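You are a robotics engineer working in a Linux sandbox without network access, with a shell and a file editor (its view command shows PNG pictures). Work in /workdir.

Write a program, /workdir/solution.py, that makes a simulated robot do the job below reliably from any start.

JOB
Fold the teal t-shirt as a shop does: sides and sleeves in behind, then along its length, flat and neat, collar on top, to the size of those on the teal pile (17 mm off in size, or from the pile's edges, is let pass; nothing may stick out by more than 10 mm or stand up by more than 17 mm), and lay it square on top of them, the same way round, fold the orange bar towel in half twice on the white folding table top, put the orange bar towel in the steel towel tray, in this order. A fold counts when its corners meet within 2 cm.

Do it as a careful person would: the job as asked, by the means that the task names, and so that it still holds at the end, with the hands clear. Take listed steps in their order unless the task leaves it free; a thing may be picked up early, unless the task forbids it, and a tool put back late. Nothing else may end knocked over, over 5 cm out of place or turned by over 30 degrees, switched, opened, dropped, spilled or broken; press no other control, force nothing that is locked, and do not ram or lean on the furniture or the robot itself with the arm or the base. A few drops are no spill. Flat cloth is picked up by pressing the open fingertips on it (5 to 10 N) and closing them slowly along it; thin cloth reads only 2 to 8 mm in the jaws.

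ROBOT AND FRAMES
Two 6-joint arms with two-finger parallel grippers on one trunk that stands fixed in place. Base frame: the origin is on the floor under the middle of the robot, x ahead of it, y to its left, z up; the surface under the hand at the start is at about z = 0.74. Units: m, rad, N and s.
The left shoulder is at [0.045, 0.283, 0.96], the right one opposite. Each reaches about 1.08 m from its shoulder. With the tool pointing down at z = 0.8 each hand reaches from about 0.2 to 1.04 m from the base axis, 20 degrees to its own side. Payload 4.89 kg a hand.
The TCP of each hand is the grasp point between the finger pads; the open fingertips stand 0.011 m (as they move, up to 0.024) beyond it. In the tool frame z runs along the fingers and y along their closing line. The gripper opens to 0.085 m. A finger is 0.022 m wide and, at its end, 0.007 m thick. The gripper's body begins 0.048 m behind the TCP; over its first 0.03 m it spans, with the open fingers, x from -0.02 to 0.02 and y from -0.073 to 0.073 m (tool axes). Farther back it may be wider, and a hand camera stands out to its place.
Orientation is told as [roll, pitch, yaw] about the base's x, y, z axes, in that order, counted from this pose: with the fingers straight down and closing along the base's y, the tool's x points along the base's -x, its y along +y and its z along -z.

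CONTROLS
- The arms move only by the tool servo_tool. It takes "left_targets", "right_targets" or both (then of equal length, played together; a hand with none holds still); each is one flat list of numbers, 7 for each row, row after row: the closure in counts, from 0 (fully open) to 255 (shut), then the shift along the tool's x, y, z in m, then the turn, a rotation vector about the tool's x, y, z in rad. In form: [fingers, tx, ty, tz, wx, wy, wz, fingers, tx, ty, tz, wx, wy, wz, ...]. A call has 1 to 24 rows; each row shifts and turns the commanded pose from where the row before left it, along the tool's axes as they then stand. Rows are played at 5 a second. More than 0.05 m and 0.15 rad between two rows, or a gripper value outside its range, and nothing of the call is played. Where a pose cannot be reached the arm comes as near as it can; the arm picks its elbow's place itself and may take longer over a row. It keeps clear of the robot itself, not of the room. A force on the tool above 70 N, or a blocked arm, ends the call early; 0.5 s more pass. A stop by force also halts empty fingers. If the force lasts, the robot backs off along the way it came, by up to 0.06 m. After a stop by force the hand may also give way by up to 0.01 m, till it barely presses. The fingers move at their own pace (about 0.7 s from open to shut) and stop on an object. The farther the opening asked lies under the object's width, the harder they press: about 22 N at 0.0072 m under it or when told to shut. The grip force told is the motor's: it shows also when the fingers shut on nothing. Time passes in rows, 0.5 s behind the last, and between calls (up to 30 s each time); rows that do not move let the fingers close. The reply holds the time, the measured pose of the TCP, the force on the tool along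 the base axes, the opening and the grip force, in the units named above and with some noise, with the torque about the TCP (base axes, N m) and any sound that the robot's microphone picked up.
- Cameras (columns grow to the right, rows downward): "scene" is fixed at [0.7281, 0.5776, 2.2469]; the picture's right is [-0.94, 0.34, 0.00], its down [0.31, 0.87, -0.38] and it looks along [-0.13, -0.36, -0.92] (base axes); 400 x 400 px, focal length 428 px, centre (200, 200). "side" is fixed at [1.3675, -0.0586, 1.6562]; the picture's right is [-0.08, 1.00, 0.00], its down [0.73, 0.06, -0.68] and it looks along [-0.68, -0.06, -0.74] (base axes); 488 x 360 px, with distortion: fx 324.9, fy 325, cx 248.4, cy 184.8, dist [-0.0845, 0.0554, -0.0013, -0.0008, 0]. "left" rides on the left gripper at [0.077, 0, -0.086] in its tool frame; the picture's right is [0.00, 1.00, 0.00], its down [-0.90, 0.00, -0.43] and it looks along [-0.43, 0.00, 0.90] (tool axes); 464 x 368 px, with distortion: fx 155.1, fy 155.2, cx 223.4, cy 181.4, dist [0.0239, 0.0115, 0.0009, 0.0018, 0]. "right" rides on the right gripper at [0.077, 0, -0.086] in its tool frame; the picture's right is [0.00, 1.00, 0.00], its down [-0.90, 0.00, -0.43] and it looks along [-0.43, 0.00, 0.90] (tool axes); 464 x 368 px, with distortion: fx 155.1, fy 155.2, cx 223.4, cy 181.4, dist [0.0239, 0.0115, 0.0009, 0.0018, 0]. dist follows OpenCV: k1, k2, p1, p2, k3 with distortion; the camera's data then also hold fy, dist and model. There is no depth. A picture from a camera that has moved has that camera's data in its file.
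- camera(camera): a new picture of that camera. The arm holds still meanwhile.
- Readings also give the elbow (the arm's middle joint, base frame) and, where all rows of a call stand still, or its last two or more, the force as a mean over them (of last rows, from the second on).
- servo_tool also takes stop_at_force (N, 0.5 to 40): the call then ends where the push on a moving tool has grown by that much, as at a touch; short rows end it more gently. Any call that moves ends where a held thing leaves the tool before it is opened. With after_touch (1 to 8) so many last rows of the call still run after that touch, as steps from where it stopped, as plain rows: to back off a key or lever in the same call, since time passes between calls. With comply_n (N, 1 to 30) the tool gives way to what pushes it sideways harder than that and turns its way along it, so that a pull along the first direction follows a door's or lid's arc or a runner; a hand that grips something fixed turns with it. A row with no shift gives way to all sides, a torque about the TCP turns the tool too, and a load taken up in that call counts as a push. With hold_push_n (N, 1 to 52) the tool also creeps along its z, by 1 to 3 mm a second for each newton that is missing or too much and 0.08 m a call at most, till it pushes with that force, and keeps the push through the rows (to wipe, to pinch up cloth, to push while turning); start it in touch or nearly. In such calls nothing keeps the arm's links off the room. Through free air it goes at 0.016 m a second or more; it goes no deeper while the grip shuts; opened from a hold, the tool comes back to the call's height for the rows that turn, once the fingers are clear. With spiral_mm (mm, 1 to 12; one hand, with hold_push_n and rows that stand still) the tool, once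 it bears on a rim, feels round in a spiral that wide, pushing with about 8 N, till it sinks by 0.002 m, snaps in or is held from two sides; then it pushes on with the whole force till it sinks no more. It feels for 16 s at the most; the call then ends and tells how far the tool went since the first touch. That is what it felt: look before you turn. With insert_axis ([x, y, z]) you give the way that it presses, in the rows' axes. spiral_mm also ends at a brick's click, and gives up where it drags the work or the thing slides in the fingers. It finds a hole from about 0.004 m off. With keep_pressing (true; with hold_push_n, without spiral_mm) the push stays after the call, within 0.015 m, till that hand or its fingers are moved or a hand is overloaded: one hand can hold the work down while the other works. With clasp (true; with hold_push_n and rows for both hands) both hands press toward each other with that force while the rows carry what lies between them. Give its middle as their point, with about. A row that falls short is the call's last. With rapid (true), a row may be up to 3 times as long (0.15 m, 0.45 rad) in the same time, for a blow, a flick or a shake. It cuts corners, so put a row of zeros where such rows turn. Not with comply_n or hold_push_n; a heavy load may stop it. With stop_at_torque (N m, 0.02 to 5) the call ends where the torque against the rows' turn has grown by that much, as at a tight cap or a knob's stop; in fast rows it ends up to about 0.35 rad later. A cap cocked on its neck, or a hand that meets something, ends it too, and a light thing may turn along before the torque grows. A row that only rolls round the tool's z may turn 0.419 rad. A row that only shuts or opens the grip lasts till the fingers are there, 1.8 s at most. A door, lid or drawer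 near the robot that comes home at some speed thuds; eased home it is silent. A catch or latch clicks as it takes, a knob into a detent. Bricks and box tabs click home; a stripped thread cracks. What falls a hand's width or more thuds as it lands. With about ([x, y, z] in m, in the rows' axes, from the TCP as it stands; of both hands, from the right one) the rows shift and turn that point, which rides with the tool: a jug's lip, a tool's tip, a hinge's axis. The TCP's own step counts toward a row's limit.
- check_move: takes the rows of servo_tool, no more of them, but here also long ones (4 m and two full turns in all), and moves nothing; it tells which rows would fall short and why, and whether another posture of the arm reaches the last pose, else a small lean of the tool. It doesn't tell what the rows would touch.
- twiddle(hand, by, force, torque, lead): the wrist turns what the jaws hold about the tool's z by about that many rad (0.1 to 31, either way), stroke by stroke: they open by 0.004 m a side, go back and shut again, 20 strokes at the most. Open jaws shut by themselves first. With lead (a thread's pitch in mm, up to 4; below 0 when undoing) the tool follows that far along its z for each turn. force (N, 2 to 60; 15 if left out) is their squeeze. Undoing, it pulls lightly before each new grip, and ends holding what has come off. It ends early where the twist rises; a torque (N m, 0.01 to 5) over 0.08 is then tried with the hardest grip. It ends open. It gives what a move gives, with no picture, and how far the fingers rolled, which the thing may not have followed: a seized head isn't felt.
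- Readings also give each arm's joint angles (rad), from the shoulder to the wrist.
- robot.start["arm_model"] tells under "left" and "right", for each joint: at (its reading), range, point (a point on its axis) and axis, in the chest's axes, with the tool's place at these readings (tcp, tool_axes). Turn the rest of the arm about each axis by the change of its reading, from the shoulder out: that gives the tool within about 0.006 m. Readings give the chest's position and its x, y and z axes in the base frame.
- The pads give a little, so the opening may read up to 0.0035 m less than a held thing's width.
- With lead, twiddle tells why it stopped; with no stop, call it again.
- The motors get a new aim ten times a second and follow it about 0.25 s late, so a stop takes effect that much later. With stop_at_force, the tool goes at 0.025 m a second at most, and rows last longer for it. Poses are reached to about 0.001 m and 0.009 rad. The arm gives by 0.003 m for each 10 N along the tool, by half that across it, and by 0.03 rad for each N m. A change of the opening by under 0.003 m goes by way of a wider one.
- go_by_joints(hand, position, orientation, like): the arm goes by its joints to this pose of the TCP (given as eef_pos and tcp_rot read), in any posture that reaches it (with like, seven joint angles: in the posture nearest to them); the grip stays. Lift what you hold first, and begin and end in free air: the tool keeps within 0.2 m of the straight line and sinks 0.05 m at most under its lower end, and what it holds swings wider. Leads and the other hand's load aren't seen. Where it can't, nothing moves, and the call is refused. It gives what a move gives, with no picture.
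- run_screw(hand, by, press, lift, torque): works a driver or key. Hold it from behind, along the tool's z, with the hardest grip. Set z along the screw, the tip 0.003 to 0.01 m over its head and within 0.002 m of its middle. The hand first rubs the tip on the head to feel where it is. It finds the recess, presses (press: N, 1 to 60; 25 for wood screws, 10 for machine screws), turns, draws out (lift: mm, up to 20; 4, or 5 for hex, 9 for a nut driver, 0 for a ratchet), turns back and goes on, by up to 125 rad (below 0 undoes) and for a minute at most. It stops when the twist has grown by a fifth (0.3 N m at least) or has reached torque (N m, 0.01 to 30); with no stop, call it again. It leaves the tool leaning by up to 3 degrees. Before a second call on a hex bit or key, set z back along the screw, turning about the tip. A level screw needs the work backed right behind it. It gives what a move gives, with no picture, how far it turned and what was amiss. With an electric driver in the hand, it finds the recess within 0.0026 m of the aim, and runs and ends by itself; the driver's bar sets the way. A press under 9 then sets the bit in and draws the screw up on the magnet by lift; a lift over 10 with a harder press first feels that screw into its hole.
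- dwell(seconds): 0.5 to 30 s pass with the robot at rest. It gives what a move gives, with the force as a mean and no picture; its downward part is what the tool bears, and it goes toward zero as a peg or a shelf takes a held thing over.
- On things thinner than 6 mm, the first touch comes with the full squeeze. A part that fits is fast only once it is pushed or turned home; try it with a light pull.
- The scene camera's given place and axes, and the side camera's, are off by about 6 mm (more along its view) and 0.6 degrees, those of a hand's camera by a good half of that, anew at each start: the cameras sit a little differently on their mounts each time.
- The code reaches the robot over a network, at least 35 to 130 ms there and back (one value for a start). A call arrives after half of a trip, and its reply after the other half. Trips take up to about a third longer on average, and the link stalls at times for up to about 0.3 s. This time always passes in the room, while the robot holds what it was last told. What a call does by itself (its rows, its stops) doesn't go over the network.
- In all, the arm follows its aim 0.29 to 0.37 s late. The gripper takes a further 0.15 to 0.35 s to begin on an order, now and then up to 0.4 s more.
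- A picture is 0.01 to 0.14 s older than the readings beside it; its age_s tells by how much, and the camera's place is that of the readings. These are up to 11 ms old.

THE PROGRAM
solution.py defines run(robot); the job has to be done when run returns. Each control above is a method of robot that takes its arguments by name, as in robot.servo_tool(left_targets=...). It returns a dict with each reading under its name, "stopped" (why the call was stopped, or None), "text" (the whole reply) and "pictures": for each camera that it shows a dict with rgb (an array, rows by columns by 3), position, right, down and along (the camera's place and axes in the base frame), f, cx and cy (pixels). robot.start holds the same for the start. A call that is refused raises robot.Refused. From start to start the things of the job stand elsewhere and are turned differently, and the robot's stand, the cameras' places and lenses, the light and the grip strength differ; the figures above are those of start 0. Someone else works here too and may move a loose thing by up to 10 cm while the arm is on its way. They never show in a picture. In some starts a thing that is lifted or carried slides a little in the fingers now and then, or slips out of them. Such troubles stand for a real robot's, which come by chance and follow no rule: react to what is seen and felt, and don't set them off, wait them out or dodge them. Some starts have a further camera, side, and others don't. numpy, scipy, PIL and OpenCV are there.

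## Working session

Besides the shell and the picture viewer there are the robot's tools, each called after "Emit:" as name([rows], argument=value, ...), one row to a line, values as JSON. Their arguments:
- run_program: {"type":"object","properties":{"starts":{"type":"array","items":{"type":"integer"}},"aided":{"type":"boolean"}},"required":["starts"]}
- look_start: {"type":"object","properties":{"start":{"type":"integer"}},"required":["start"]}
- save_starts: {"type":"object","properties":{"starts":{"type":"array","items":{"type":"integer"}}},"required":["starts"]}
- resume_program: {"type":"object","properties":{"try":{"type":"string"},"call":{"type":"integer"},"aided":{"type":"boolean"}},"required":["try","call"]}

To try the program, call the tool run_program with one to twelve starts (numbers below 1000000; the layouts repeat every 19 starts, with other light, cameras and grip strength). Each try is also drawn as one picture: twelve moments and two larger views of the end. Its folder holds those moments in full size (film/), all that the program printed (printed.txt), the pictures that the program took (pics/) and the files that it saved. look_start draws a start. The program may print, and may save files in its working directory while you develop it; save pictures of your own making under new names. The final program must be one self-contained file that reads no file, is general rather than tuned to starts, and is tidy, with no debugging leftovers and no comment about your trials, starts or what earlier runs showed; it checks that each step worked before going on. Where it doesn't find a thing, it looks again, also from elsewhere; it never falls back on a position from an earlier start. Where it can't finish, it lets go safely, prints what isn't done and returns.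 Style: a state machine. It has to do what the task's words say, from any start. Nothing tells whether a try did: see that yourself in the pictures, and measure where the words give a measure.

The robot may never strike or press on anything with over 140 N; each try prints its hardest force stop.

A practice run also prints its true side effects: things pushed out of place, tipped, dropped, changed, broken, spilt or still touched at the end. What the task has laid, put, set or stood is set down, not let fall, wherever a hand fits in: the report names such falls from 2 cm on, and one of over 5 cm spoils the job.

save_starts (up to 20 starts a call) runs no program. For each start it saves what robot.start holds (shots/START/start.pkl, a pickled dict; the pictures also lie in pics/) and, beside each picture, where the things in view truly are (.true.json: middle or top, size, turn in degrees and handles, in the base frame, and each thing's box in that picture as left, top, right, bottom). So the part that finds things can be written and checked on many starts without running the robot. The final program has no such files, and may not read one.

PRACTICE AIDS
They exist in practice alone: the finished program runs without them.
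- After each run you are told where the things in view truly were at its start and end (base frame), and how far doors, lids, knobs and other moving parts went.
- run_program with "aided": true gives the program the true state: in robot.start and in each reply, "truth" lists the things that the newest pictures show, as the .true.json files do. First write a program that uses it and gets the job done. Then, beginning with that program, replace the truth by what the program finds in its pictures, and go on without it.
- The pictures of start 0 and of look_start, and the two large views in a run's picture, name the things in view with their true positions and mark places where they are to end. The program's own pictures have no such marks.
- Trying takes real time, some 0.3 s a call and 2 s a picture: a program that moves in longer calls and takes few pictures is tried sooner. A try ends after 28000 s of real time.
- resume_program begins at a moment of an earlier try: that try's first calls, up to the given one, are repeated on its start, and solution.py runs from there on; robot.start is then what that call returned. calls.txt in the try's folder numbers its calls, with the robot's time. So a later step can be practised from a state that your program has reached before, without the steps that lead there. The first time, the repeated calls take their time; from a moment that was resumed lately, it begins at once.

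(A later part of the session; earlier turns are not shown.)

```bash
cd /workdir && cat dev/vision.py && cat dev/e4.py
```

```text
PIXEL = 0.001
FLAT_SIDE = [(0, 0.1665), (0.261, 0.1665), (0.247, 0.202), (0.338, 0.259), (0.403, 0.148)]
FOLDED_SIDE = [(0, 0.0945), (0.425, 0.0945)]
NECK = [(0.436, 0.068), (0.448, 0.055), (0.436, 0.03), (0.432, 0)]


def turning(angle):
    return np.array([direction(angle), leftward(direction(angle))]).T


def project(picture, points):
    d = points - np.asarray(picture["position"])
    depth = np.maximum(d @ np.asarray(picture["along"]), 1e-3)
    x, y = d @ np.asarray(picture["right"]) / depth, d @ np.asarray(picture["down"]) / depth
    k1, k2, p1, p2, k3 = picture["dist"] if picture.get("dist") is not None else np.zeros(5)
    r2 = np.minimum(x * x + y * y, 9.0)
    gain = 1 + r2 * (k1 + r2 * (k2 + r2 * k3))
    x, y = x * gain + 2 * p1 * x * y + p2 * (r2 + 2 * x * x), y * gain + p1 * (r2 + 2 * y * y) + 2 * p2 * x * y
    return picture["f"] * x + picture["cx"] - 0.5, picture.get("fy", picture["f"]) * y + picture["cy"] - 0.5


class TopView:
    """A picture redrawn on a level plane, balanced so that the table is white."""

    def __init__(self, picture, centre, half, z, pixel=PIXEL, last_row=203):
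        self.corner, self.pixel = np.asarray(centre) - half, pixel
        xs, ys = (np.arange(0, 2 * h, pixel) for h in np.broadcast_to(half, 2))
        grid = np.stack(np.broadcast_arrays(xs[None] + self.corner[0], ys[:, None] + self.corner[1], z), -1)
        u, v = (np.clip(c, -9, 9999).astype(np.float32) for c in project(picture, grid))
        rows, columns = picture["rgb"].shape[:2]
        self.seen = (u > 1) & (u < columns - 2) & (v > 1) & (v < min(rows - 2, last_row))
        rgb = cv2.remap(np.ascontiguousarray(picture["rgb"]), u, v, cv2.INTER_CUBIC).astype(np.float32)
        sample = rgb[self.seen][::7] if self.seen.any() else np.ones((1, 3))
        darkest = sample.min(1)
        self.rgb = rgb / np.maximum(np.median(sample[darkest >= np.percentile(darkest, 70)], axis=0), 1)

    def tint(self, colour):
        red, green, blue = np.moveaxis(self.rgb, -1, 0)
        more, less = (green, red) if colour == "teal" else (red, blue)
        return np.where(self.seen, (more - less) / (more + less + 0.08), 0).astype(np.float32)

    def blobs(self, colour):
        tint = cv2.GaussianBlur(self.tint(colour), (0, 0), 0.001 / self.pixel)
        strong = tint[tint > 0.17]
        if strong.size * self.pixel ** 2 < 0.002:
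            return []
        mask = (tint > (0.32 if colour == "teal" else 0.4) * np.median(strong)).astype(np.uint8)
        mask = cv2.morphologyEx(mask, cv2.MORPH_OPEN, np.ones((3, 3), np.uint8))
        contours = cv2.findContours(mask, cv2.RETR_EXTERNAL, cv2.CHAIN_APPROX_NONE)[0]
        inside = cv2.erode(np.pad(self.seen[1:-1, 1:-1], 1).astype(np.uint8), np.ones((5, 5), np.uint8))
        return [Blob(self.corner + self.pixel * c[:, 0], inside[c[:, 0, 1], c[:, 0, 0]].all())
                for c in contours if cv2.contourArea(c) * self.pixel ** 2 > 0.004]


class Blob:
    """The outline of a patch of colour, in the base frame."""

    def __init__(self, points, whole):
        moments = cv2.moments(points.astype(np.float32))
        self.points, self.whole, self.area = points, whole, moments["m00"]
        self.centre = np.array([moments["m10"], moments["m01"]]) / moments["m00"]


def shirt_shape(left, right):
    """The shirt's outline from the hem's middle, x toward the collar, given its left and right sides."""
    return np.vstack([np.array(right + NECK[:-1]) * (1, -1), (left + NECK)[::-1]])


def box_shape(length, width):
    return np.array([(1, -1), (1, 1), (-1, 1), (-1, -1)]) * (length / 2, width / 2)


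class Fit:
    """The place and heading at which a shape best matches outline points."""

    def __init__(self, points, shape, angle):
        sides = list(zip(shape, np.roll(shape, -1, 0)))
        runs = [np.linspace(a, b, int(np.linalg.norm(b - a) / 0.001) + 2) for a, b in sides]
        normals = np.vstack([np.tile(-leftward(unit(b - a)), (len(run), 1)) for (a, b), run in zip(sides, runs)])
        tree = cKDTree(np.vstack(runs))
        self.angle, self.origin = angle, points.mean(0) - turning(angle) @ tree.data.mean(0)
        for _ in range(25):
            self.local = (points - self.origin) @ turning(self.angle)
            distance, nearest = tree.query(self.local)
            normal = normals[nearest]
            miss = ((self.local - tree.data[nearest]) * normal).sum(1)
            weight = 1 / np.hypot(1, distance / 0.006)
            slopes = np.column_stack([normal, self.local[:, 0] * normal[:, 1] - self.local[:, 1] * normal[:, 0]])
            step = np.linalg.lstsq(slopes * weight[:, None], miss * weight, rcond=None)[0]
            self.origin, self.angle = self.origin + turning(self.angle) @ step[:2], self.angle + step[2]
        self.error, self.worst = distance.mean(), np.percentile(distance, 99)
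        self.along, self.across = turning(self.angle).T

    def point(self, along, across):
        return self.origin + along * self.along + across * self.across

    def edge(self, axis, near, span):
        """The line through the outline where its coordinate axis is about near, over a span of the other one."""
        value, run = self.local[:, axis], self.local[:, 1 - axis]
        chosen = (np.abs(value - near) < 0.04) & (run > min(span)) & (run < max(span))
        if chosen.sum() < 10:
            raise Trouble("an edge is not where it should be")
        return np.poly1d(np.polyfit(run[chosen], value[chosen], 1))


def best_fit(points, shape, angles):
    return min((Fit(points, shape, angle) for angle in angles), key=lambda fit: fit.error)


import time
T0 = time.time()
LOG = open("log.txt", "w")
say = print


def print(*a):
    say(*a, file=LOG, flush=True)


def things(robot):
    T = {}
    tr = robot.start["truth"]
    for o in (tr["things"] if isinstance(tr, dict) else tr):
        k = o["name"]
        if k == "folded teal t-shirt" and o["centre"][2] < 0.76: k = "low"
        T[k] = o
    return T


def show(A, tag, hands=HANDS):
    r = A.reply
    print(tag, "t=%.1f real=%.0f" % (r["time"], time.time() - T0), r["stopped"] or "", *["| %s %s w%.1f f%.0f Fz%.1f" % (h[0], np.round(A.measured(h)[:6], 3).tolist(), 1000 * A.width(h), r[h + "_grip_force"], A.push(h)) for h in hands])


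def truth(A, name):
    for o in A.reply.get("truth") or []:
        if o["name"] == name: print("   TRUTH", o["centre"], o["corners"], o["top_z"])


def survey(A, hand, centre, colour, z, height, yaws=(-np.pi / 2, np.pi / 2)):
    A.park([other(hand)])
    blobs = []
    for yaw in yaws:
        xy = centre + direction(yaw) * (0.077 - 0.13 * height)
        A.go({hand: [A.changed(hand, UP * max(0, 0.88 - A.at[hand][2])), pose(xy, z + height - 0.11, yaw, OPEN)]})
        view = TopView(A.picture(hand), centre, 0.34, z)
        blobs.append(min(view.blobs(colour), key=lambda b: np.linalg.norm(b.centre - centre)))
    mid = np.mean([b.centre for b in blobs], axis=0)
    print("   survey", np.round(mid, 4), "bias", np.round(blobs[0].centre - mid, 4), "area", [round(b.area, 4) for b in blobs], [b.whole for b in blobs])
    truth(A, "teal t-shirt" if colour == "teal" else "orange bar towel")
    return np.vstack([b.points[::3] - b.centre + mid for b in blobs])


def close(A, hands, opening, V):
    kind = V.get("close", "steps")
    if kind == "steps": ws = [opening * (1 - i / 6) for i in range(7)]
    if kind == "steps14": ws = list(np.linspace(opening, 0.016, 5)) + [0]
    if kind == "fast": ws = [opening, opening, opening, 0]
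    if kind == "timed": ws = [opening] * 2 + list(np.linspace(opening, 0, 9)) + [0] * 3
    if kind == "timed14": ws = [opening] * 2 + list(np.linspace(opening, 0.016, 6)) + [0.016] + [0] * 4
    wob = 0.0004 * kind.startswith("timed")
    A.play({h: [A.at[h]] + [A.changed(h, (wob * (i % 2), 0, 0), w) for i, w in enumerate(ws)] for h in hands}, hold_push_n=V.get("push", 7))


def pinch(A, spots, opening, V, top=TABLE + 0.003, least=0.0024):
    plan = Plan(A.at, {h: [pose(q, 0.87, y, opening), pose(q, top + 0.02, y, opening, firm=1)] for h, (q, y) in spots.items()})
    A.follow(plan)
    hands = list(spots)
    for attempt in range(3):
        A.go({h: [A.changed(h, (top - 0.001 - A.at[h][2]) * UP)] for h in hands}, step=0.011)
        close(A, hands, opening, V)
        show(A, "pinch", hands)
        weak = [h for h in hands if A.reply[h + "_grip_force"] < 11 and A.width(h) > least]
        if weak and V.get("again"):
            if V["again"] == 1: A.play({h: [A.at[h], A.changed(h, width=0.001), A.changed(h, width=0)] for h in weak})
            if V["again"] == 2: A.play({h: [A.at[h], A.changed(h, 0.002 * UP, 0), A.changed(h, 0.002 * UP, 0), A.changed(h, 0.002 * UP, 0)] for h in weak})
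            show(A, "again", weak)
        hands = [h for h in hands if A.width(h) < least]
        if not hands: return
        opening += 0.012
        A.play({h: [A.at[h], A.changed(h, 0.004 * UP), A.changed(h, 0.006 * UP, 0.015), A.changed(h, 0.025 * UP, 0.015), A.changed(h, 0.025 * UP, opening)] for h in hands})
    raise Trouble("no pinch")


def release(A, hands, width, back):
    A.play({h: [A.at[h], A.changed(h, width=width)] for h in hands})
    goals = {}
    for h in hands:
        out = -0.035 * tool_axes(A.at[h])[:, 2] + np.append(back, 0)
        goals[h] = [A.changed(h, out), A.changed(h, out + 0.06 * UP)]
    A.go(goals, step=0.025)
    show(A, "away", hands)


def fold_under(A, pts, o, paths, opening, V, yaws=None, least=0.0024):
    A.park()
    yaws = yaws or {h: closing_yaw(o) for h in HANDS}
    best = None
    for hs in (HANDS, HANDS[::-1]):
        a = Plan(A.at, {h: [pose(q, 0.87, yaws[h], 0.03), pose(q, TABLE, yaws[h], 0.03, firm=1)] for h, q in zip(hs, pts)})
        goals = {h: [pose(q + d * o, TABLE + z, yaws[h], 0) for d, z in path] for h, q, path in zip(hs, pts, paths)}
        b = Plan(a.end(), goals, 0.033)
        score = a.cost + b.cost + 1e-3 * sum(np.linalg.norm(q - A.at[h][:2]) for h, q in zip(hs, pts))
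        if best is None or score < best[0]: best = (score, dict(zip(hs, pts)), goals)
    pinch(A, {h: (q, yaws[h]) for h, q in best[1].items()}, opening, V, least=least)
    A.go(best[2], step=0.033)
    show(A, "laid")
    release(A, HANDS, 0.02, 0.01 * o)


def shirt_job(A, T, V):
    C = np.array(T["teal t-shirt"]["corners"])[:, :2]
    pile = np.array(T["folded teal t-shirt"]["centre"][:2]); f = direction(np.radians(T["folded teal t-shirt"]["yaw"] - 90))
    ph = "left" if pile[1] > 0 else "right"; oh = other(ph)
    survey(A, ph, pile, "teal", 0.775, 0.3)
    centre = np.array(T["teal t-shirt"]["centre"][:2])
    fit = best_fit(survey(A, ph, centre, "teal", 0.742, 0.52), shirt_shape(FLAT_SIDE, FLAT_SIDE), np.arange(4) * np.pi / 2)
    print("   flat", np.round(fit.origin, 4), "true", C[2:].mean(0), "ang %.1f err %.4f %.4f" % (np.degrees(fit.angle), fit.error, fit.worst))
    sg = -np.sign(fit.across @ (pile - fit.origin))
    o = sg * fit.across
    op = V.get("op", 0.04); ridge = op / 2
    ts, Ws = {"A": ((0.092, 0.088), (0.185, 0.176)), "B": ((0.09, 0.083), (0.182, 0.168)), "C": ((0.088, 0.088), (0.178, 0.178))}[V["W"]]
    S = (0.04, 0.385)
    path = [(-0.02, 0.08), (-0.09, 0.195 - ridge), (0.06, 0.035), (0.09, 0.03)]
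    fold_under(A, [fit.point(s, sg * t) for s, t in zip(S, ts)], o, [path, path], op, V)
    shape = shirt_shape(*([FOLDED_SIDE, FLAT_SIDE][::int(sg)]))
    fit = Fit(survey(A, ph, fit.point(0.22, sg * 0.04), "teal", 0.746, 0.42), shape, fit.angle)
    edge = fit.edge(1, sg * 0.0945, (0.03, 0.4)); seam = fit.edge(1, -sg * 0.1665, (0.02, 0.23))
    print("   half", np.round(fit.origin, 4), "ang %.1f err %.4f %.4f" % (np.degrees(fit.angle), fit.error, fit.worst), "edge", np.round(edge([0.03, 0.4]), 4), "seam", np.round(seam([0.02, 0.23]), 4))
    paths = [[(-W + (W - ridge) * np.cos(t), (W - ridge) * np.sin(t)) for t in np.radians([22, 45, 68, 90])] + [(-ridge - 0.02, 0.033), (-ridge + 0.002, 0.03)] for W in Ws]
    fold_under(A, [fit.point(s, edge(s) - sg * W) for s, W in zip(S, Ws)], -o, paths, op, V)
    side = [(0, Ws[0] / 2), (0.425, Ws[1] / 2)]
    fit = Fit(survey(A, ph, fit.point(0.22, 0), "teal", 0.75, 0.3), shirt_shape(side, side), fit.angle)
    e1, e2 = (fit.edge(1, k * sg * 0.0945, (0.03, 0.4)) for k in (1, -1))
    print("   strip", np.round(fit.origin, 4), "ang %.1f err %.4f %.4f" % (np.degrees(fit.angle), fit.error, fit.worst), "e1", np.round(e1([0.03, 0.4]), 4), "e2", np.round(e2([0.03, 0.4]), 4))
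    A.park()
    half = V.get("half", 0.06)
    op = V.get("op3", 0.05)
    w = fit.across * np.sign(fit.across[1])
    mid = fit.point(0.216, 0)
    yaws = {h: closing_yaw(fit.along, -SIDE[h] * np.pi / 2) for h in HANDS}
    spots = {h: mid + half * SIDE[h] * w for h in HANDS}
    turn = wrap(heading(-f) - fit.angle)
    w2 = turning(turn) @ w
    reach = 0.1145 - V.get("short", 0.025)
    diag = unit(reach * f + half * w2 * SIDE[ph])
    top = 0.782
    endz = top + V.get("end3", 0.035)
    grips = {h: pile + reach * f + half * SIDE[h] * w2 for h in HANDS}
    for delta in np.arange(0, 0.25, 0.01):
        P = {h: pose(grips[h] - delta * diag, endz, yaws[h] + turn, 0) for h in HANDS}
        if Plan(P, {h: [P[h]] * 4 for h in HANDS}, most_lean=V.get("ml", 0.7)).shortfall() < 0.002: break
    print("   delta", delta, "turn %.1f" % np.degrees(turn))
    pinch(A, {h: (spots[h], yaws[h]) for h in HANDS}, op, V, TABLE + 0.006, 0.0045)
    A.go({h: [pose(spots[h], TABLE + 0.29, yaws[h], 0)] for h in HANDS}, step=0.033); show(A, "up")
    A.go({h: [pose(grips[h] - delta * diag - 0.225 * f, top + 0.25, yaws[h] + turn, 0)] for h in HANDS}, step=0.033); show(A, "over")
    A.picture("side")
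    A.go({h: [pose(grips[h] - delta * diag - 0.02 * f, endz + 0.005, yaws[h] + turn, 0), pose(grips[h] - delta * diag, endz, yaws[h] + turn, 0)] for h in HANDS}, step=0.025, most_lean=0.75); show(A, "laid")
    if delta:
        release(A, [oh], 0.025, 0.0 * f)
        A.go({oh: [A.changed(oh, (-0.1, -0.15 * SIDE[ph], 0.03))]})
        A.go({ph: [pose(grips[ph], endz, yaws[ph] + turn, 0)]}, step=0.015); show(A, "dragged", [ph])
        release(A, [ph], 0.025, 0.01 * f)
    else:
        release(A, HANDS, 0.025, 0.01 * f)
    survey(A, ph, pile, "teal", 0.8, 0.28)
    A.picture("side")
    if V.get("pat"):
        for a, b in ((0.095, 0.055), (0.095, -0.055)):
            q = pile + a * f + b * w2; y = closing_yaw(w2)
            A.go({ph: [pose(q, 0.87, y, 0.04), pose(q, 0.82, y, 0.04)]})
            A.go({ph: [pose(q, 0.789, y, 0.04)]}, step=0.01); show(A, "pat", [ph])
            A.go({ph: [pose(q, 0.87, y, 0.04)]}, step=0.03)
        A.go({ph: [pose(pile + (0.04, 0), 0.97, 0, OPEN)]}); A.picture(ph); truth(A, "teal t-shirt")
    A.park()


def box_of(points, length, width, angles):
    fit = best_fit(points, box_shape(length, width), angles)
    ends = [fit.edge(0, k * length / 2, (-0.4 * width, 0.4 * width)) for k in (1, -1)]
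    sides = [fit.edge(1, k * width / 2, (-0.4 * length, 0.4 * length)) for k in (1, -1)]
    print("   box", np.round(fit.origin, 4), "ang %.1f err %.4f %.4f" % (np.degrees(fit.angle), fit.error, fit.worst), "size %.4f %.4f" % (ends[0](0) - ends[1](0), sides[0](0) - sides[1](0)))
    return fit


def towel_job(A, T, V):
    tray = np.array(T["towel tray"]["top"][:2]); ta = np.radians(T["towel tray"]["yaw"])
    ph = "left" if tray[1] > 0 else "right"; oh = other(ph)
    A.park()
    A.go({ph: [pose(tray + (0.04, 0), 0.95, 0, OPEN)]}); A.picture(ph)
    fit = box_of(survey(A, oh, np.array(T["orange bar towel"]["centre"][:2]), "orange", 0.741, 0.38), 0.336, 0.258, [0])
    sg = SIDE[ph]
    shift = np.array([np.clip(0.66 - fit.origin[0], -0.08, 0.08), -0.08 * sg - fit.origin[1]])
    q = fit.origin + unit(shift) * 0.105; y = closing_yaw(leftward(shift))
    A.go({oh: [pose(q, 0.87, y, OPEN), pose(q, TABLE + 0.01, y, OPEN)]})
    A.go({oh: [A.changed(oh, -0.017 * UP)]}, step=0.011)
    A.play({oh: [A.at[oh]] * 6}, hold_push_n=4); show(A, "pressed", [oh])
    A.go({oh: [A.changed(oh, np.append(shift, 0))]}, step=0.025, hold_push_n=4); show(A, "slid", [oh])
    A.go({oh: [A.changed(oh, 0.1 * UP)]})
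    fit = box_of(survey(A, oh, fit.origin + shift, "orange", 0.741, 0.38), 0.336, 0.258, [fit.angle])
    o = sg * fit.across
    op = V.get("top", 0.05); end = V.get("tend", 0.03)
    path = [(0, 0.08), (-0.06, 0.145), (0.06, 0.04), (0.09, end)]
    fold_under(A, [fit.point(k * 0.13, 0) for k in (-1, 1)], o, [path, path], op, V, least=0.0012)
    fit = box_of(survey(A, oh, fit.origin + 0.035 * o, "orange", 0.744, 0.28), 0.336, 0.129, [fit.angle])
    o = fit.along
    path = [(0, 0.1), (-0.07, 0.185), (0.08, 0.04), (0.11, end)]
    if V.get("one"):
        A.park()
        y = closing_yaw(o, -sg * np.pi / 2)
        pinch(A, {ph: (fit.origin, y)}, op, V)
        A.go({ph: [pose(fit.origin + d * o, TABLE + z, y, 0) for d, z in path]}, step=0.033); show(A, "laid")
        release(A, [ph], 0.02, 0.01 * o)
    else:
        fold_under(A, [fit.point(0, k * 0.045) for k in (-1, 1)], o, [path, path], op, V, {h: closing_yaw(o, -SIDE[h] * np.pi / 2) for h in HANDS})
    fit = box_of(survey(A, ph, fit.origin + 0.035 * o, "orange", 0.747, 0.25), 0.168, 0.129, [fit.angle])
    q = fit.point(0.084 - V.get("inset", 0.025), 0)
    y = closing_yaw(fit.across if V.get("cross") else fit.along, 0 if V.get("cross") else -sg * np.pi / 2)
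    pinch(A, {ph: (q, y)}, V.get("cop", 0.045), V, TABLE + 0.005, 0.004)
    turn = wrap(ta - fit.angle, np.pi)
    if abs(y + turn) > 2.3: turn -= np.pi * np.sign(turn)
    d = direction(fit.angle + turn)
    A.go({ph: [pose(q - 0.07 * o, TABLE + 0.1, y, 0), pose(q - 0.13 * o, TABLE + 0.21, y, 0)]}, step=0.033); show(A, "up", [ph])
    A.picture("side")
    A.go({ph: [pose(tray - 0.085 * d, TABLE + 0.21, y + turn, 0)]}, step=0.033)
    A.go({ph: [pose(tray - 0.085 * d, TABLE + 0.17, y + turn, 0), pose(tray + 0.035 * d, TABLE + 0.04, y + turn, 0), pose(tray + 0.055 * d, TABLE + 0.03, y + turn, 0)]}, step=0.025); show(A, "laid", [ph])
    release(A, [ph], 0.025, 0.0 * d)
    survey(A, ph, tray, "orange", 0.75, 0.25)
    A.park()


def run(robot):
    A = Arms(robot)
    T = things(robot)
    V = VARIANTS[robot.start["left_eef_pos"][0]]
    print(V)
    for job in (shirt_job, towel_job):
        try:
            job(A, T, V)
        except Trouble as e:
            show(A, "TROUBLE %s" % e)
            say("TROUBLE", job.__name__, e)
            A.picture("side")
            A.go({h: [A.changed(h, width=0.03), A.changed(h, 0.05 * UP, 0.03)] for h in HANDS})
            A.park()
            A.picture("side")
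```

```bash
cd /workdir && cat dev/build.py dev/mock.py dev/t4.py dev/v2.py dev/v3.py dev/v4.py dev/util.py dev/tmpl.py dev/lay.py dev/mont.py; python3 dev/lay.py; cat shots/0/*.true.json | head -80; ls shots/0 shots/0/*
```

```text
import sys,pickle
# usage: build.py exp.py "{start:variant,...}"
V=eval(sys.argv[2])
K={pickle.load(open(f'shots/{s}/start.pkl','rb'))['left_eef_pos'][0]:v for s,v in V.items()}
assert len(K)==len(V)
open('solution.py','w').write(open('dev/motion.py').read()+open('dev/vision.py').read()+open(sys.argv[1]).read()+'\n\nVARIANTS = %r\n'%K)
print(list(V))
"""kinematic mock: flat drawing of things, no cloth physics; checks rows and code paths"""
import sys,pickle,json,runpy,time; sys.path.insert(0,'dev')
import numpy as np, cv2
from scipy.spatial.transform import Rotation as Rot
import motion as M
class Refused(Exception): pass
class Mock:
    Refused=Refused
    def __init__(s,n):
        s.start=pickle.load(open(f'shots/{n}/start.pkl','rb'))
        from tmpl import truth
        s.T=truth(n); s.start['truth']=list(s.T.values()); s.t=0
        s.p={h:np.array(s.start[h+'_eef_pos']) for h in M.HANDS}; s.R={h:M.TOOL_DOWN.copy() for h in M.HANDS}; s.g={h:0 for h in M.HANDS}; s.calls=0
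    def reply(s):
        r=dict(time=s.t,stopped=None,text='',pictures={},truth=[])
        for h in M.HANDS:
            r[h+'_eef_pos']=s.p[h].tolist(); r[h+'_tcp_rot']=Rot.from_matrix(s.R[h]@M.TOOL_DOWN).as_euler('xyz').tolist()
            r[h+'_grip_width']=max(0.005,0.085*(1-s.g[h]/255)); r[h+'_grip_force']=0; r[h+'_wrist_force']=[0,0,0]
        return r
    def servo_tool(s,left_targets=None,right_targets=None,**o):
        rows={h:np.reshape(v,(-1,7)) for h,v in zip(M.HANDS,(left_targets,right_targets)) if v is not None}
        n=len(next(iter(rows.values()))); assert 1<=n<=24 and all(len(v)==n for v in rows.values())
        for i in range(n):
            for h,v in rows.items():
                r=v[i]
                if np.linalg.norm(r[1:4])>0.05 or np.linalg.norm(r[4:])>0.15: raise Refused(f'row {i} {r}')
                s.p[h]=s.p[h]+s.R[h]@r[1:4]; s.R[h]=s.R[h]@Rot.from_rotvec(r[4:]).as_matrix(); s.g[h]=r[0]
            P={h:M.posture(h,(s.p[h]+M.TIP*s.R[h][:,2])[None],s.R[h][None]) for h in M.HANDS}
            g=M.gaps(P['left'][0],P['right'][0]).min()
            if g<0.04 or min(P[h][1][0] for h in M.HANDS)<0.006: print('MOCK tight',g,[P[h][1] for h in M.HANDS])
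        s.t+=0.2*n+0.5; s.calls+=1
        return s.reply()
    def dwell(s,seconds): s.t+=seconds; return s.reply()
    def camera(s,camera):
        r=s.reply(); r['pictures'][camera]=s.start['pictures'].get(camera); return r
import sys; sys.path.insert(0,'dev')
from mock import *
G=runpy.run_path('solution.py'); G=G['run'].__globals__
def dense(shape,org,ang):
    pts=np.vstack([np.linspace(a,b,max(2,int(np.linalg.norm(b-a)/0.003))) for a,b in zip(shape,np.roll(shape,-1,0))])
    return org+pts@G['turning'](ang).T
real=G['survey']
for n in eval(sys.argv[1]):
    m=Mock(n); T=m.T; C=np.array(T['teal t-shirt']['corners'])[:,:2]; hem=C[2:].mean(0); u=M.unit(C[:2].mean(0)-hem); ang=M.heading(u)
    pile=np.array(T['towel tray']['top'][:2]); sg=-np.sign(M.leftward(u)@(pile-hem)); o=sg*M.leftward(u)
    F,D=G['FLAT_SIDE'],G['FOLDED_SIDE']; ss=G['shirt_shape']; bs=G['box_shape']
    seq={'teal':iter([None,dense(ss(F,F),hem,ang),dense(ss(*[D,F][::int(sg)]),hem+0.1*o,ang),dense(ss(D,D),hem+0.1*o,ang),None]),'orange':iter([(0.336,0.258),(0.336,0.258),(0.336,0.129),(0.168,0.129),(0.168,0.129)])}
    def survey(A,hand,centre,colour,z,height,yaws=(-np.pi/2,np.pi/2)):
        A.park([M.other(hand)])
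        for yaw in yaws:
            xy=centre+M.direction(yaw)*(0.077-0.13*height)
            A.go({hand:[A.changed(hand,M.UP*max(0,0.88-A.at[hand][2])),M.pose(xy,z+height-0.11,yaw,M.OPEN)]})
        x=next(seq[colour])
        return dense(bs(*x),centre,0.1) if colour=='orange' else x
    G['survey']=survey
    t=time.time(); G['run'](m); print('START',n,'calls',m.calls,'sim %.0f cpu %.0f'%(m.t,time.time()-t))
import sys,glob,re; sys.path.insert(0,'dev')
from tmpl import *
def ptruth(run,s):
    T=truth(s%19 if s not in (3,) else 3)
    return T
run=sys.argv[1]; ims=[]
for s in eval(sys.argv[2]):
    T=truth(s); p=T['folded teal t-shirt']; a=np.radians(p['yaw']-90); pu=-np.array([np.cos(a),np.sin(a)])
    h='left' if p['centre'][1]>0 else 'right'
    f=sorted(glob.glob(f'runs/{run}_start{s}/pics/*_{h}.png'))[int(sys.argv[3])]
    im,ok=warp(load(f),np.array(p['centre'][:2]),pu,-0.15,0.15,0.13,0.8,0.001)
    im=np.ascontiguousarray(im.clip(0,255).astype(np.uint8))
    c=lambda s,t:(int((t+0.13)/0.001),int((0.15-s)/0.001))
    cv2.rectangle(im,c(0.1145,-0.0945),c(-0.1145,0.0945),(255,0,0),1); cv2.putText(im,str(s),(4,16),0,0.6,(255,0,0),2)
    ims.append(im)
while len(ims)%6: ims.append(ims[0]*0)
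save('dev/o.png',np.vstack([np.hstack(ims[i:i+6]) for i in range(0,len(ims),6)]))
import sys,glob,re; sys.path.insert(0,'dev')
from tmpl import *
run=sys.argv[1]; rows=[]
for s in eval(sys.argv[2]):
    L=open(f'runs/{run}_start{s}/log.txt').read().split('\n')
    T=truth(s); p=T['folded teal t-shirt']; a=np.radians(p['yaw']-90); f=np.array([np.cos(a),np.sin(a)]); w=np.array([-f[1],f[0]])*np.sign(f[0])*np.sign(p['centre'][1])
    tr=[eval('('+re.sub(r'\] ','],',l[9:].replace('], ','],'))+')') for l in L if 'TRUTH' in l]
    i=5 if len(tr)>4 else None
    sh=[t for t in tr if t[0][2]>0.78]
    print(s,'tops',[int(1000*t[2]) for t in tr],end=' ')
    for l in L:
        if l.startswith('   half'): print('edge',re.search(r'edge (\[.*?\])',l)[1],end=' ')
        if l.startswith('   strip'):
            e=np.array([[float(x) for x in m.split()] for m in re.findall(r'e[12] \[(.*?)\]',l)]); print('W',np.round(1000*np.abs(e[0]-e[1])),end=' ')
        if l.startswith('   delta'): print(l[3:13],end=' ')
    C=np.array(sh[0][1]); q=np.c_[(C[:,:2]-p['centre'][:2])@f,(C[:,:2]-p['centre'][:2])@w,C[:,2]-0.782]
    q=q[np.lexsort((q[:,1]>0,q[:,0]>0))]
    print('\n     ',np.round(1000*q).astype(int).tolist(),[re.search(r'size.*',l)[0][5:] for l in L if l.startswith('   box')])
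import sys,glob,re; sys.path.insert(0,'dev')
from tmpl import *
run=sys.argv[1]; cols=[]
for s in eval(sys.argv[2]):
    L=open(f'runs/{run}_start{s}/log.txt').read().split('\n')
    cs=[np.array([float(x) for x in re.search(r'survey \[(.*?)\]',l)[1].split()]) for l in L if 'survey' in l]
    fs=sorted(glob.glob(f'runs/{run}_start{s}/pics/*_left.png')+glob.glob(f'runs/{run}_start{s}/pics/*_right.png'))
    col=[]
    for k in (-3,-2,-1):
        c=cs[k]; p=load(fs[2*k]); hx=0.2 if k==-3 else 0.14
        im=ortho(p,c[0]-hx,c[0]+hx,c[1]-0.12,c[1]+0.12,0.748,0.001)[:int(2000*hx),:240].copy(); cv2.putText(im,str(s),(4,16),0,0.6,(255,0,0),2); col.append(im)
    cols.append(np.vstack(col))
save('dev/o.png',np.hstack(cols))
import numpy as np, cv2, pickle, json
def project(p, P):
    d=P-np.asarray(p['position'])
    x=d@np.asarray(p['right']); y=d@np.asarray(p['down']); z=d@np.asarray(p['along'])
    z=np.where(z>1e-3,z,np.nan)
    x=x/z;y=y/z
    if p.get('dist') is not None:
        k1,k2,p1,p2,k3=p['dist']; r2=x*x+y*y
        g=1+k1*r2+k2*r2*r2+k3*r2**3
        x,y=x*g+2*p1*x*y+p2*(r2+2*x*x), y*g+p1*(r2+2*y*y)+2*p2*x*y
    return p['f']*x+p['cx'], p.get('fy',p['f'])*y+p['cy']
def ortho(p,x0,x1,y0,y1,z=0.742,res=0.001):
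    # rows: x increasing downward ; cols: y increasing to right
    xs=np.arange(x0,x1,res); ys=np.arange(y0,y1,res)
    X,Y=np.meshgrid(xs,ys,indexing='ij')
    u,v=project(p,np.stack([X,Y,np.full_like(X,z)],-1))
    u=np.nan_to_num(u,nan=-10); v=np.nan_to_num(v,nan=-10)
    return cv2.remap(p['rgb'],(u-0.5).astype(np.float32),(v-0.5).astype(np.float32),cv2.INTER_CUBIC)
def grid(im,x0,y0,res=0.001,step=0.05):
    im=im.copy()
    H,W=im.shape[:2]
    ov=im.copy()
    for k in range(int(np.ceil(x0/step)),int((x0+H*res)/step)+1):
        r=int(round((k*step-x0)/res)); cv2.line(ov,(0,r),(W,r),(255,0,0),1); cv2.putText(im,f'{k*step:.2f}',(2,r-2),0,0.35,(255,0,0),1);cv2.putText(ov,f'{k*step:.2f}',(2,r-2),0,0.35,(255,0,0),1)
    for k in range(int(np.ceil(y0/step)),int((y0+W*res)/step)+1):
        c=int(round((k*step-y0)/res)); cv2.line(ov,(c,0),(c,H),(255,0,0),1); cv2.putText(im,f'{k*step:.2f}',(c+2,10),0,0.35,(255,0,0),1);cv2.putText(ov,f'{k*step:.2f}',(c+2,10),0,0.35,(255,0,0),1)
    return cv2.addWeighted(im,0.75,ov,0.25,0)
def load(png):
    p=json.load(open(png[:-4]+'.json')); p['rgb']=cv2.imread(png)[...,::-1].copy(); return p
def save(name,im): cv2.imwrite(name,np.ascontiguousarray(im[...,::-1]))
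import sys; sys.path.insert(0,'dev')
from util import *
def truth(s):
    T={}
    for c in ('side','scene','left','right'):
        for o in json.load(open(f'shots/{s}/pics/000_{c}.true.json'))['things']:
            k=o['name']
            if k=='folded teal t-shirt' and o['centre'][2]<0.76: k='low'
            T[k]=o
    return T
def warp(p,org,u,s0,s1,w,z,res):
    v=np.array([u[1],-u[0]])
    S,Tt=np.meshgrid(np.arange(s1,s0,-res),np.arange(-w,w,res),indexing='ij')
    P=np.concatenate([org+S[...,None]*u+Tt[...,None]*v,np.full(S.shape+(1,),z)],-1)
    a,b=project(p,P); a=np.nan_to_num(a,nan=-10).astype(np.float32); b=np.nan_to_num(b,nan=-10).astype(np.float32)
    im=cv2.remap(p['rgb'],a-0.5,b-0.5,cv2.INTER_CUBIC).astype(float)
    ok=(a>2)&(a<462)&(b>2)&(b<208)
    return im,ok
if __name__=='__main__':
    acc=0;n=0;acc2=0;n2=0
    for s in range(19):
        T=truth(s); d=pickle.load(open(f'shots/{s}/start.pkl','rb'))
        C=np.array(T['teal t-shirt']['corners'])[:,:2]; hem=C[2:].mean(0); u=C[:2].mean(0)-hem; u/=np.linalg.norm(u)
        for h in('left','right'):
            im,ok=warp(d['pictures'][h],hem,u,-0.03,0.48,0.29,0.742,0.0006)
            acc=acc+im*ok[...,None]; n=n+ok[...,None]
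        if 'folded teal t-shirt' in T:
            p=T['folded teal t-shirt']; a=np.radians(p['yaw']-90); pu=-np.array([np.cos(a),np.sin(a)])
            for h in('left','right'):
                if abs(d[h+'_eef_pos'][1]-p['centre'][1])>0.3: continue
                im,ok=warp(d['pictures'][h],np.array(p['centre'][:2]),pu,-0.255,0.255,0.16,0.776,0.0006)
                acc2=acc2+im*ok[...,None]; n2=n2+ok[...,None]
    A=(acc/np.maximum(n,1)).astype(np.uint8); B=(acc2/np.maximum(n2,1)).astype(np.uint8)
    f=A.astype(float); m=((f[...,1]-f[...,0])/(f[...,1]+f[...,0]+1)>0.13).astype(np.uint8)
    m=cv2.morphologyEx(m,cv2.MORPH_OPEN,np.ones((3,3)))
    c=max(cv2.findContours(m,cv2.RETR_EXTERNAL,cv2.CHAIN_APPROX_NONE)[0],key=cv2.contourArea)
    ap=cv2.approxPolyDP(c,2.5,True)[:,0]
    print(np.round(np.c_[0.48-ap[:,1]*0.0006,-0.29+ap[:,0]*0.0006],4))
    H=min(A.shape[0],B.shape[0])
    save('dev/o.png',np.hstack([grid(A,-0.48,-0.29,0.0006)[:H],grid(B,-0.255,-0.16,0.0006)[:H]]))
import sys; sys.path.insert(0,'dev')
from tmpl import *
for s in range(19):
    T=truth(s)
    if 'folded teal t-shirt' not in T:
        print(s,'nopile'); continue
    C=np.array(T['teal t-shirt']['corners'])[:,:2]; hem=C[2:].mean(0); u=C[:2].mean(0)-hem; u/=np.linalg.norm(u)
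    p=T['folded teal t-shirt']; a=np.radians(p['yaw']-90); pu=-np.array([np.cos(a),np.sin(a)])
    tw=T['orange bar towel']; tr=T.get('steel towel tray')
    print(s,'hem',np.round(hem,3),'u %.0f'%np.degrees(np.arctan2(u[1],u[0])),'pile',np.round(p['centre'][:2],3),'pu %.0f'%np.degrees(np.arctan2(pu[1],pu[0])),'towel',np.round(tw['centre'][:2],3),'tray',tr and (np.round(tr['centre'][:2],3),tr['yaw']))
print(json.dumps(json.load(open('shots/0/pics/000_side.true.json')),indent=0)[:2500].replace('\n',' '))
import sys, glob, cv2, numpy as np, os
# usage: mont.py out cols scale files...
out=sys.argv[1]; cols=int(sys.argv[2]); sc=float(sys.argv[3]); files=sys.argv[4:]
ims=[]
for f in files:
    im=cv2.imread(f); 
    c=np.zeros((int(400*sc),int(488*sc),3),np.uint8)
    k=min(c.shape[0]/im.shape[0],c.shape[1]/im.shape[1])
    im=cv2.resize(im,None,fx=k,fy=k,interpolation=cv2.INTER_CUBIC if k>1 else cv2.INTER_AREA)[:c.shape[0],:c.shape[1]]
    c[:im.shape[0],:im.shape[1]]=im
    cv2.putText(c,os.path.basename(f)[:-4],(4,14),0,0.5,(0,255,255),1); ims.append(c)
while len(ims)%cols: ims.append(np.zeros_like(ims[0]))
cv2.imwrite(out,np.vstack([np.hstack(ims[i:i+cols]) for i in range(0,len(ims),cols)]))
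0 hem [0.92 0.07] u -175 pile [0.74  0.412] pu -151 towel [ 0.774 -0.39 ] tray (array([0.432, 0.435]), -90.0)
1 hem [ 0.43 -0.07] u 5 pile [ 0.581 -0.372] pu -10 towel [0.619 0.413] tray None
2 hem [ 0.97 -0.03] u -175 pile [0.834 0.295] pu -176 towel [ 0.785 -0.514] tray (array([0.543, 0.374]), 8.0)
3 nopile
4 hem [0.869 0.12 ] u -175 pile [0.697 0.438] pu 169 towel [ 0.689 -0.357] tray None
5 hem [ 0.43 -0.07] u 5 pile [ 0.569 -0.418] pu -14 towel [0.595 0.401] tray None
6 hem [0.92 0.07] u -175 pile [0.774 0.404] pu 172 towel [ 0.761 -0.377] tray (array([0.437, 0.504]), 108.0)
7 hem [ 0.43 -0.07] u 5 pile [ 0.549 -0.399] pu 9 towel [0.634 0.403] tray None
8 hem [0.869 0.02 ] u -175 pile [0.738 0.384] pu -164 towel [ 0.68  -0.456] tray None
9 hem [0.92 0.12] u -175 pile [0.779 0.421] pu -178 towel [ 0.746 -0.328] tray None
10 hem [ 0.43 -0.07] u 5 pile [ 0.565 -0.38 ] pu 15 towel [0.637 0.411] tray None
11 hem [ 0.92 -0.03] u -175 pile [0.801 0.272] pu 177 towel [ 0.759 -0.492] tray (array([0.499, 0.361]), -139.0)
12 hem [0.869 0.07 ] u -175 pile [0.732 0.397] pu 178 towel [ 0.684 -0.429] tray (array([0.419, 0.468]), 23.0)
13 hem [0.92 0.12] u -175 pile [0.76  0.492] pu -180 towel [ 0.77  -0.373] tray (array([0.503, 0.538]), 88.0)
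14 hem [0.97 0.02] u -175 pile [0.873 0.297] pu -179 towel [ 0.775 -0.437] tray (array([0.553, 0.425]), 3.0)
15 hem [0.92 0.02] u -175 pile [0.817 0.343] pu 179 towel [ 0.736 -0.471] tray (array([0.555, 0.437]), -81.0)
16 hem [0.92 0.12] u -175 pile [0.78  0.473] pu -178 towel [ 0.759 -0.352] tray None
17 hem [0.92 0.02] u -175 pile [0.813 0.322] pu -179 towel [ 0.748 -0.466] tray (array([0.506, 0.403]), -175.0)
18 hem [0.869 0.07 ] u -175 pile [0.729 0.379] pu -161 towel [ 0.681 -0.423] tray (array([0.425, 0.44 ]), 177.0)
{ "time_s": 0.0, "things": [ { "name": "teal t-shirt", "centre": [ 0.689, 0.05, 0.742 ], "corners": [ [ 0.552, 0.291, 0.743 ], [ 0.597, -0.212, 0.743 ], [ 0.934, -0.096, 0.742 ], [ 0.905, 0.236, 0.742 ] ], "top_z": 0.748, "box": [ 222, 176, 362, 284 ] }, { "name": "orange bar towel", "centre": [ 0.774, -0.39, 0.741 ], "corners": [ [ 0.598, -0.507, 0.742 ], [ 0.933, -0.529, 0.741 ], [ 0.949, -0.271, 0.741 ], [ 0.615, -0.251, 0.742 ] ], "top_z": 0.75, "box": [ 109, 192, 214, 285 ] }, { "name": "white folding table top", "top": [ 0.62, 0.05, 0.74 ], "size": [ 1.29, 0.69 ], "yaw": 90.0 }, { "name": "towel tray", "top": [ 0.432, 0.435, 0.744 ], "size": [ 0.229, 0.189 ], "yaw": -90.0 }, { "name": "folded teal t-shirt", "centre": [ 0.74, 0.412, 0.771 ], "size": [ 0.189, 0.229, 0.021 ], "yaw": 119.0, "tilt": 0, "foot_top_z": [ 0.761, 0.782 ], "box": [ 368, 206, 449, 270 ] }, { "name": "folded teal t-shirt", "centre": [ 0.738, 0.423, 0.75 ], "size": [ 0.189, 0.229, 0.021 ], "yaw": 116.0, "tilt": 0, "foot_top_z": [ 0.738, 0.762 ], "box": [ 369, 226, 448, 274 ] }, { "name": "steel towel tray", "centre": [ 0.432, 0.435, 0.75 ], "size": [ 0.235, 0.195, 0.02 ], "yaw": -90.0, "tilt": 0, "foot_top_z": [ 0.74, 0.76 ], "box": [ 358, 154, 428, 194 ] } ] }
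shots/0/start.pkl

shots/0:
pics
start.pkl

shots/0/pics:
000_left.json
000_left.png
000_left.true.json
000_right.json
000_right.png
000_right.true.json
000_scene.json
000_scene.png
000_scene.true.json
000_side.json
000_side.png
000_side.true.jsoncat: 'shots/0/*.true.json': No such file or directory
```

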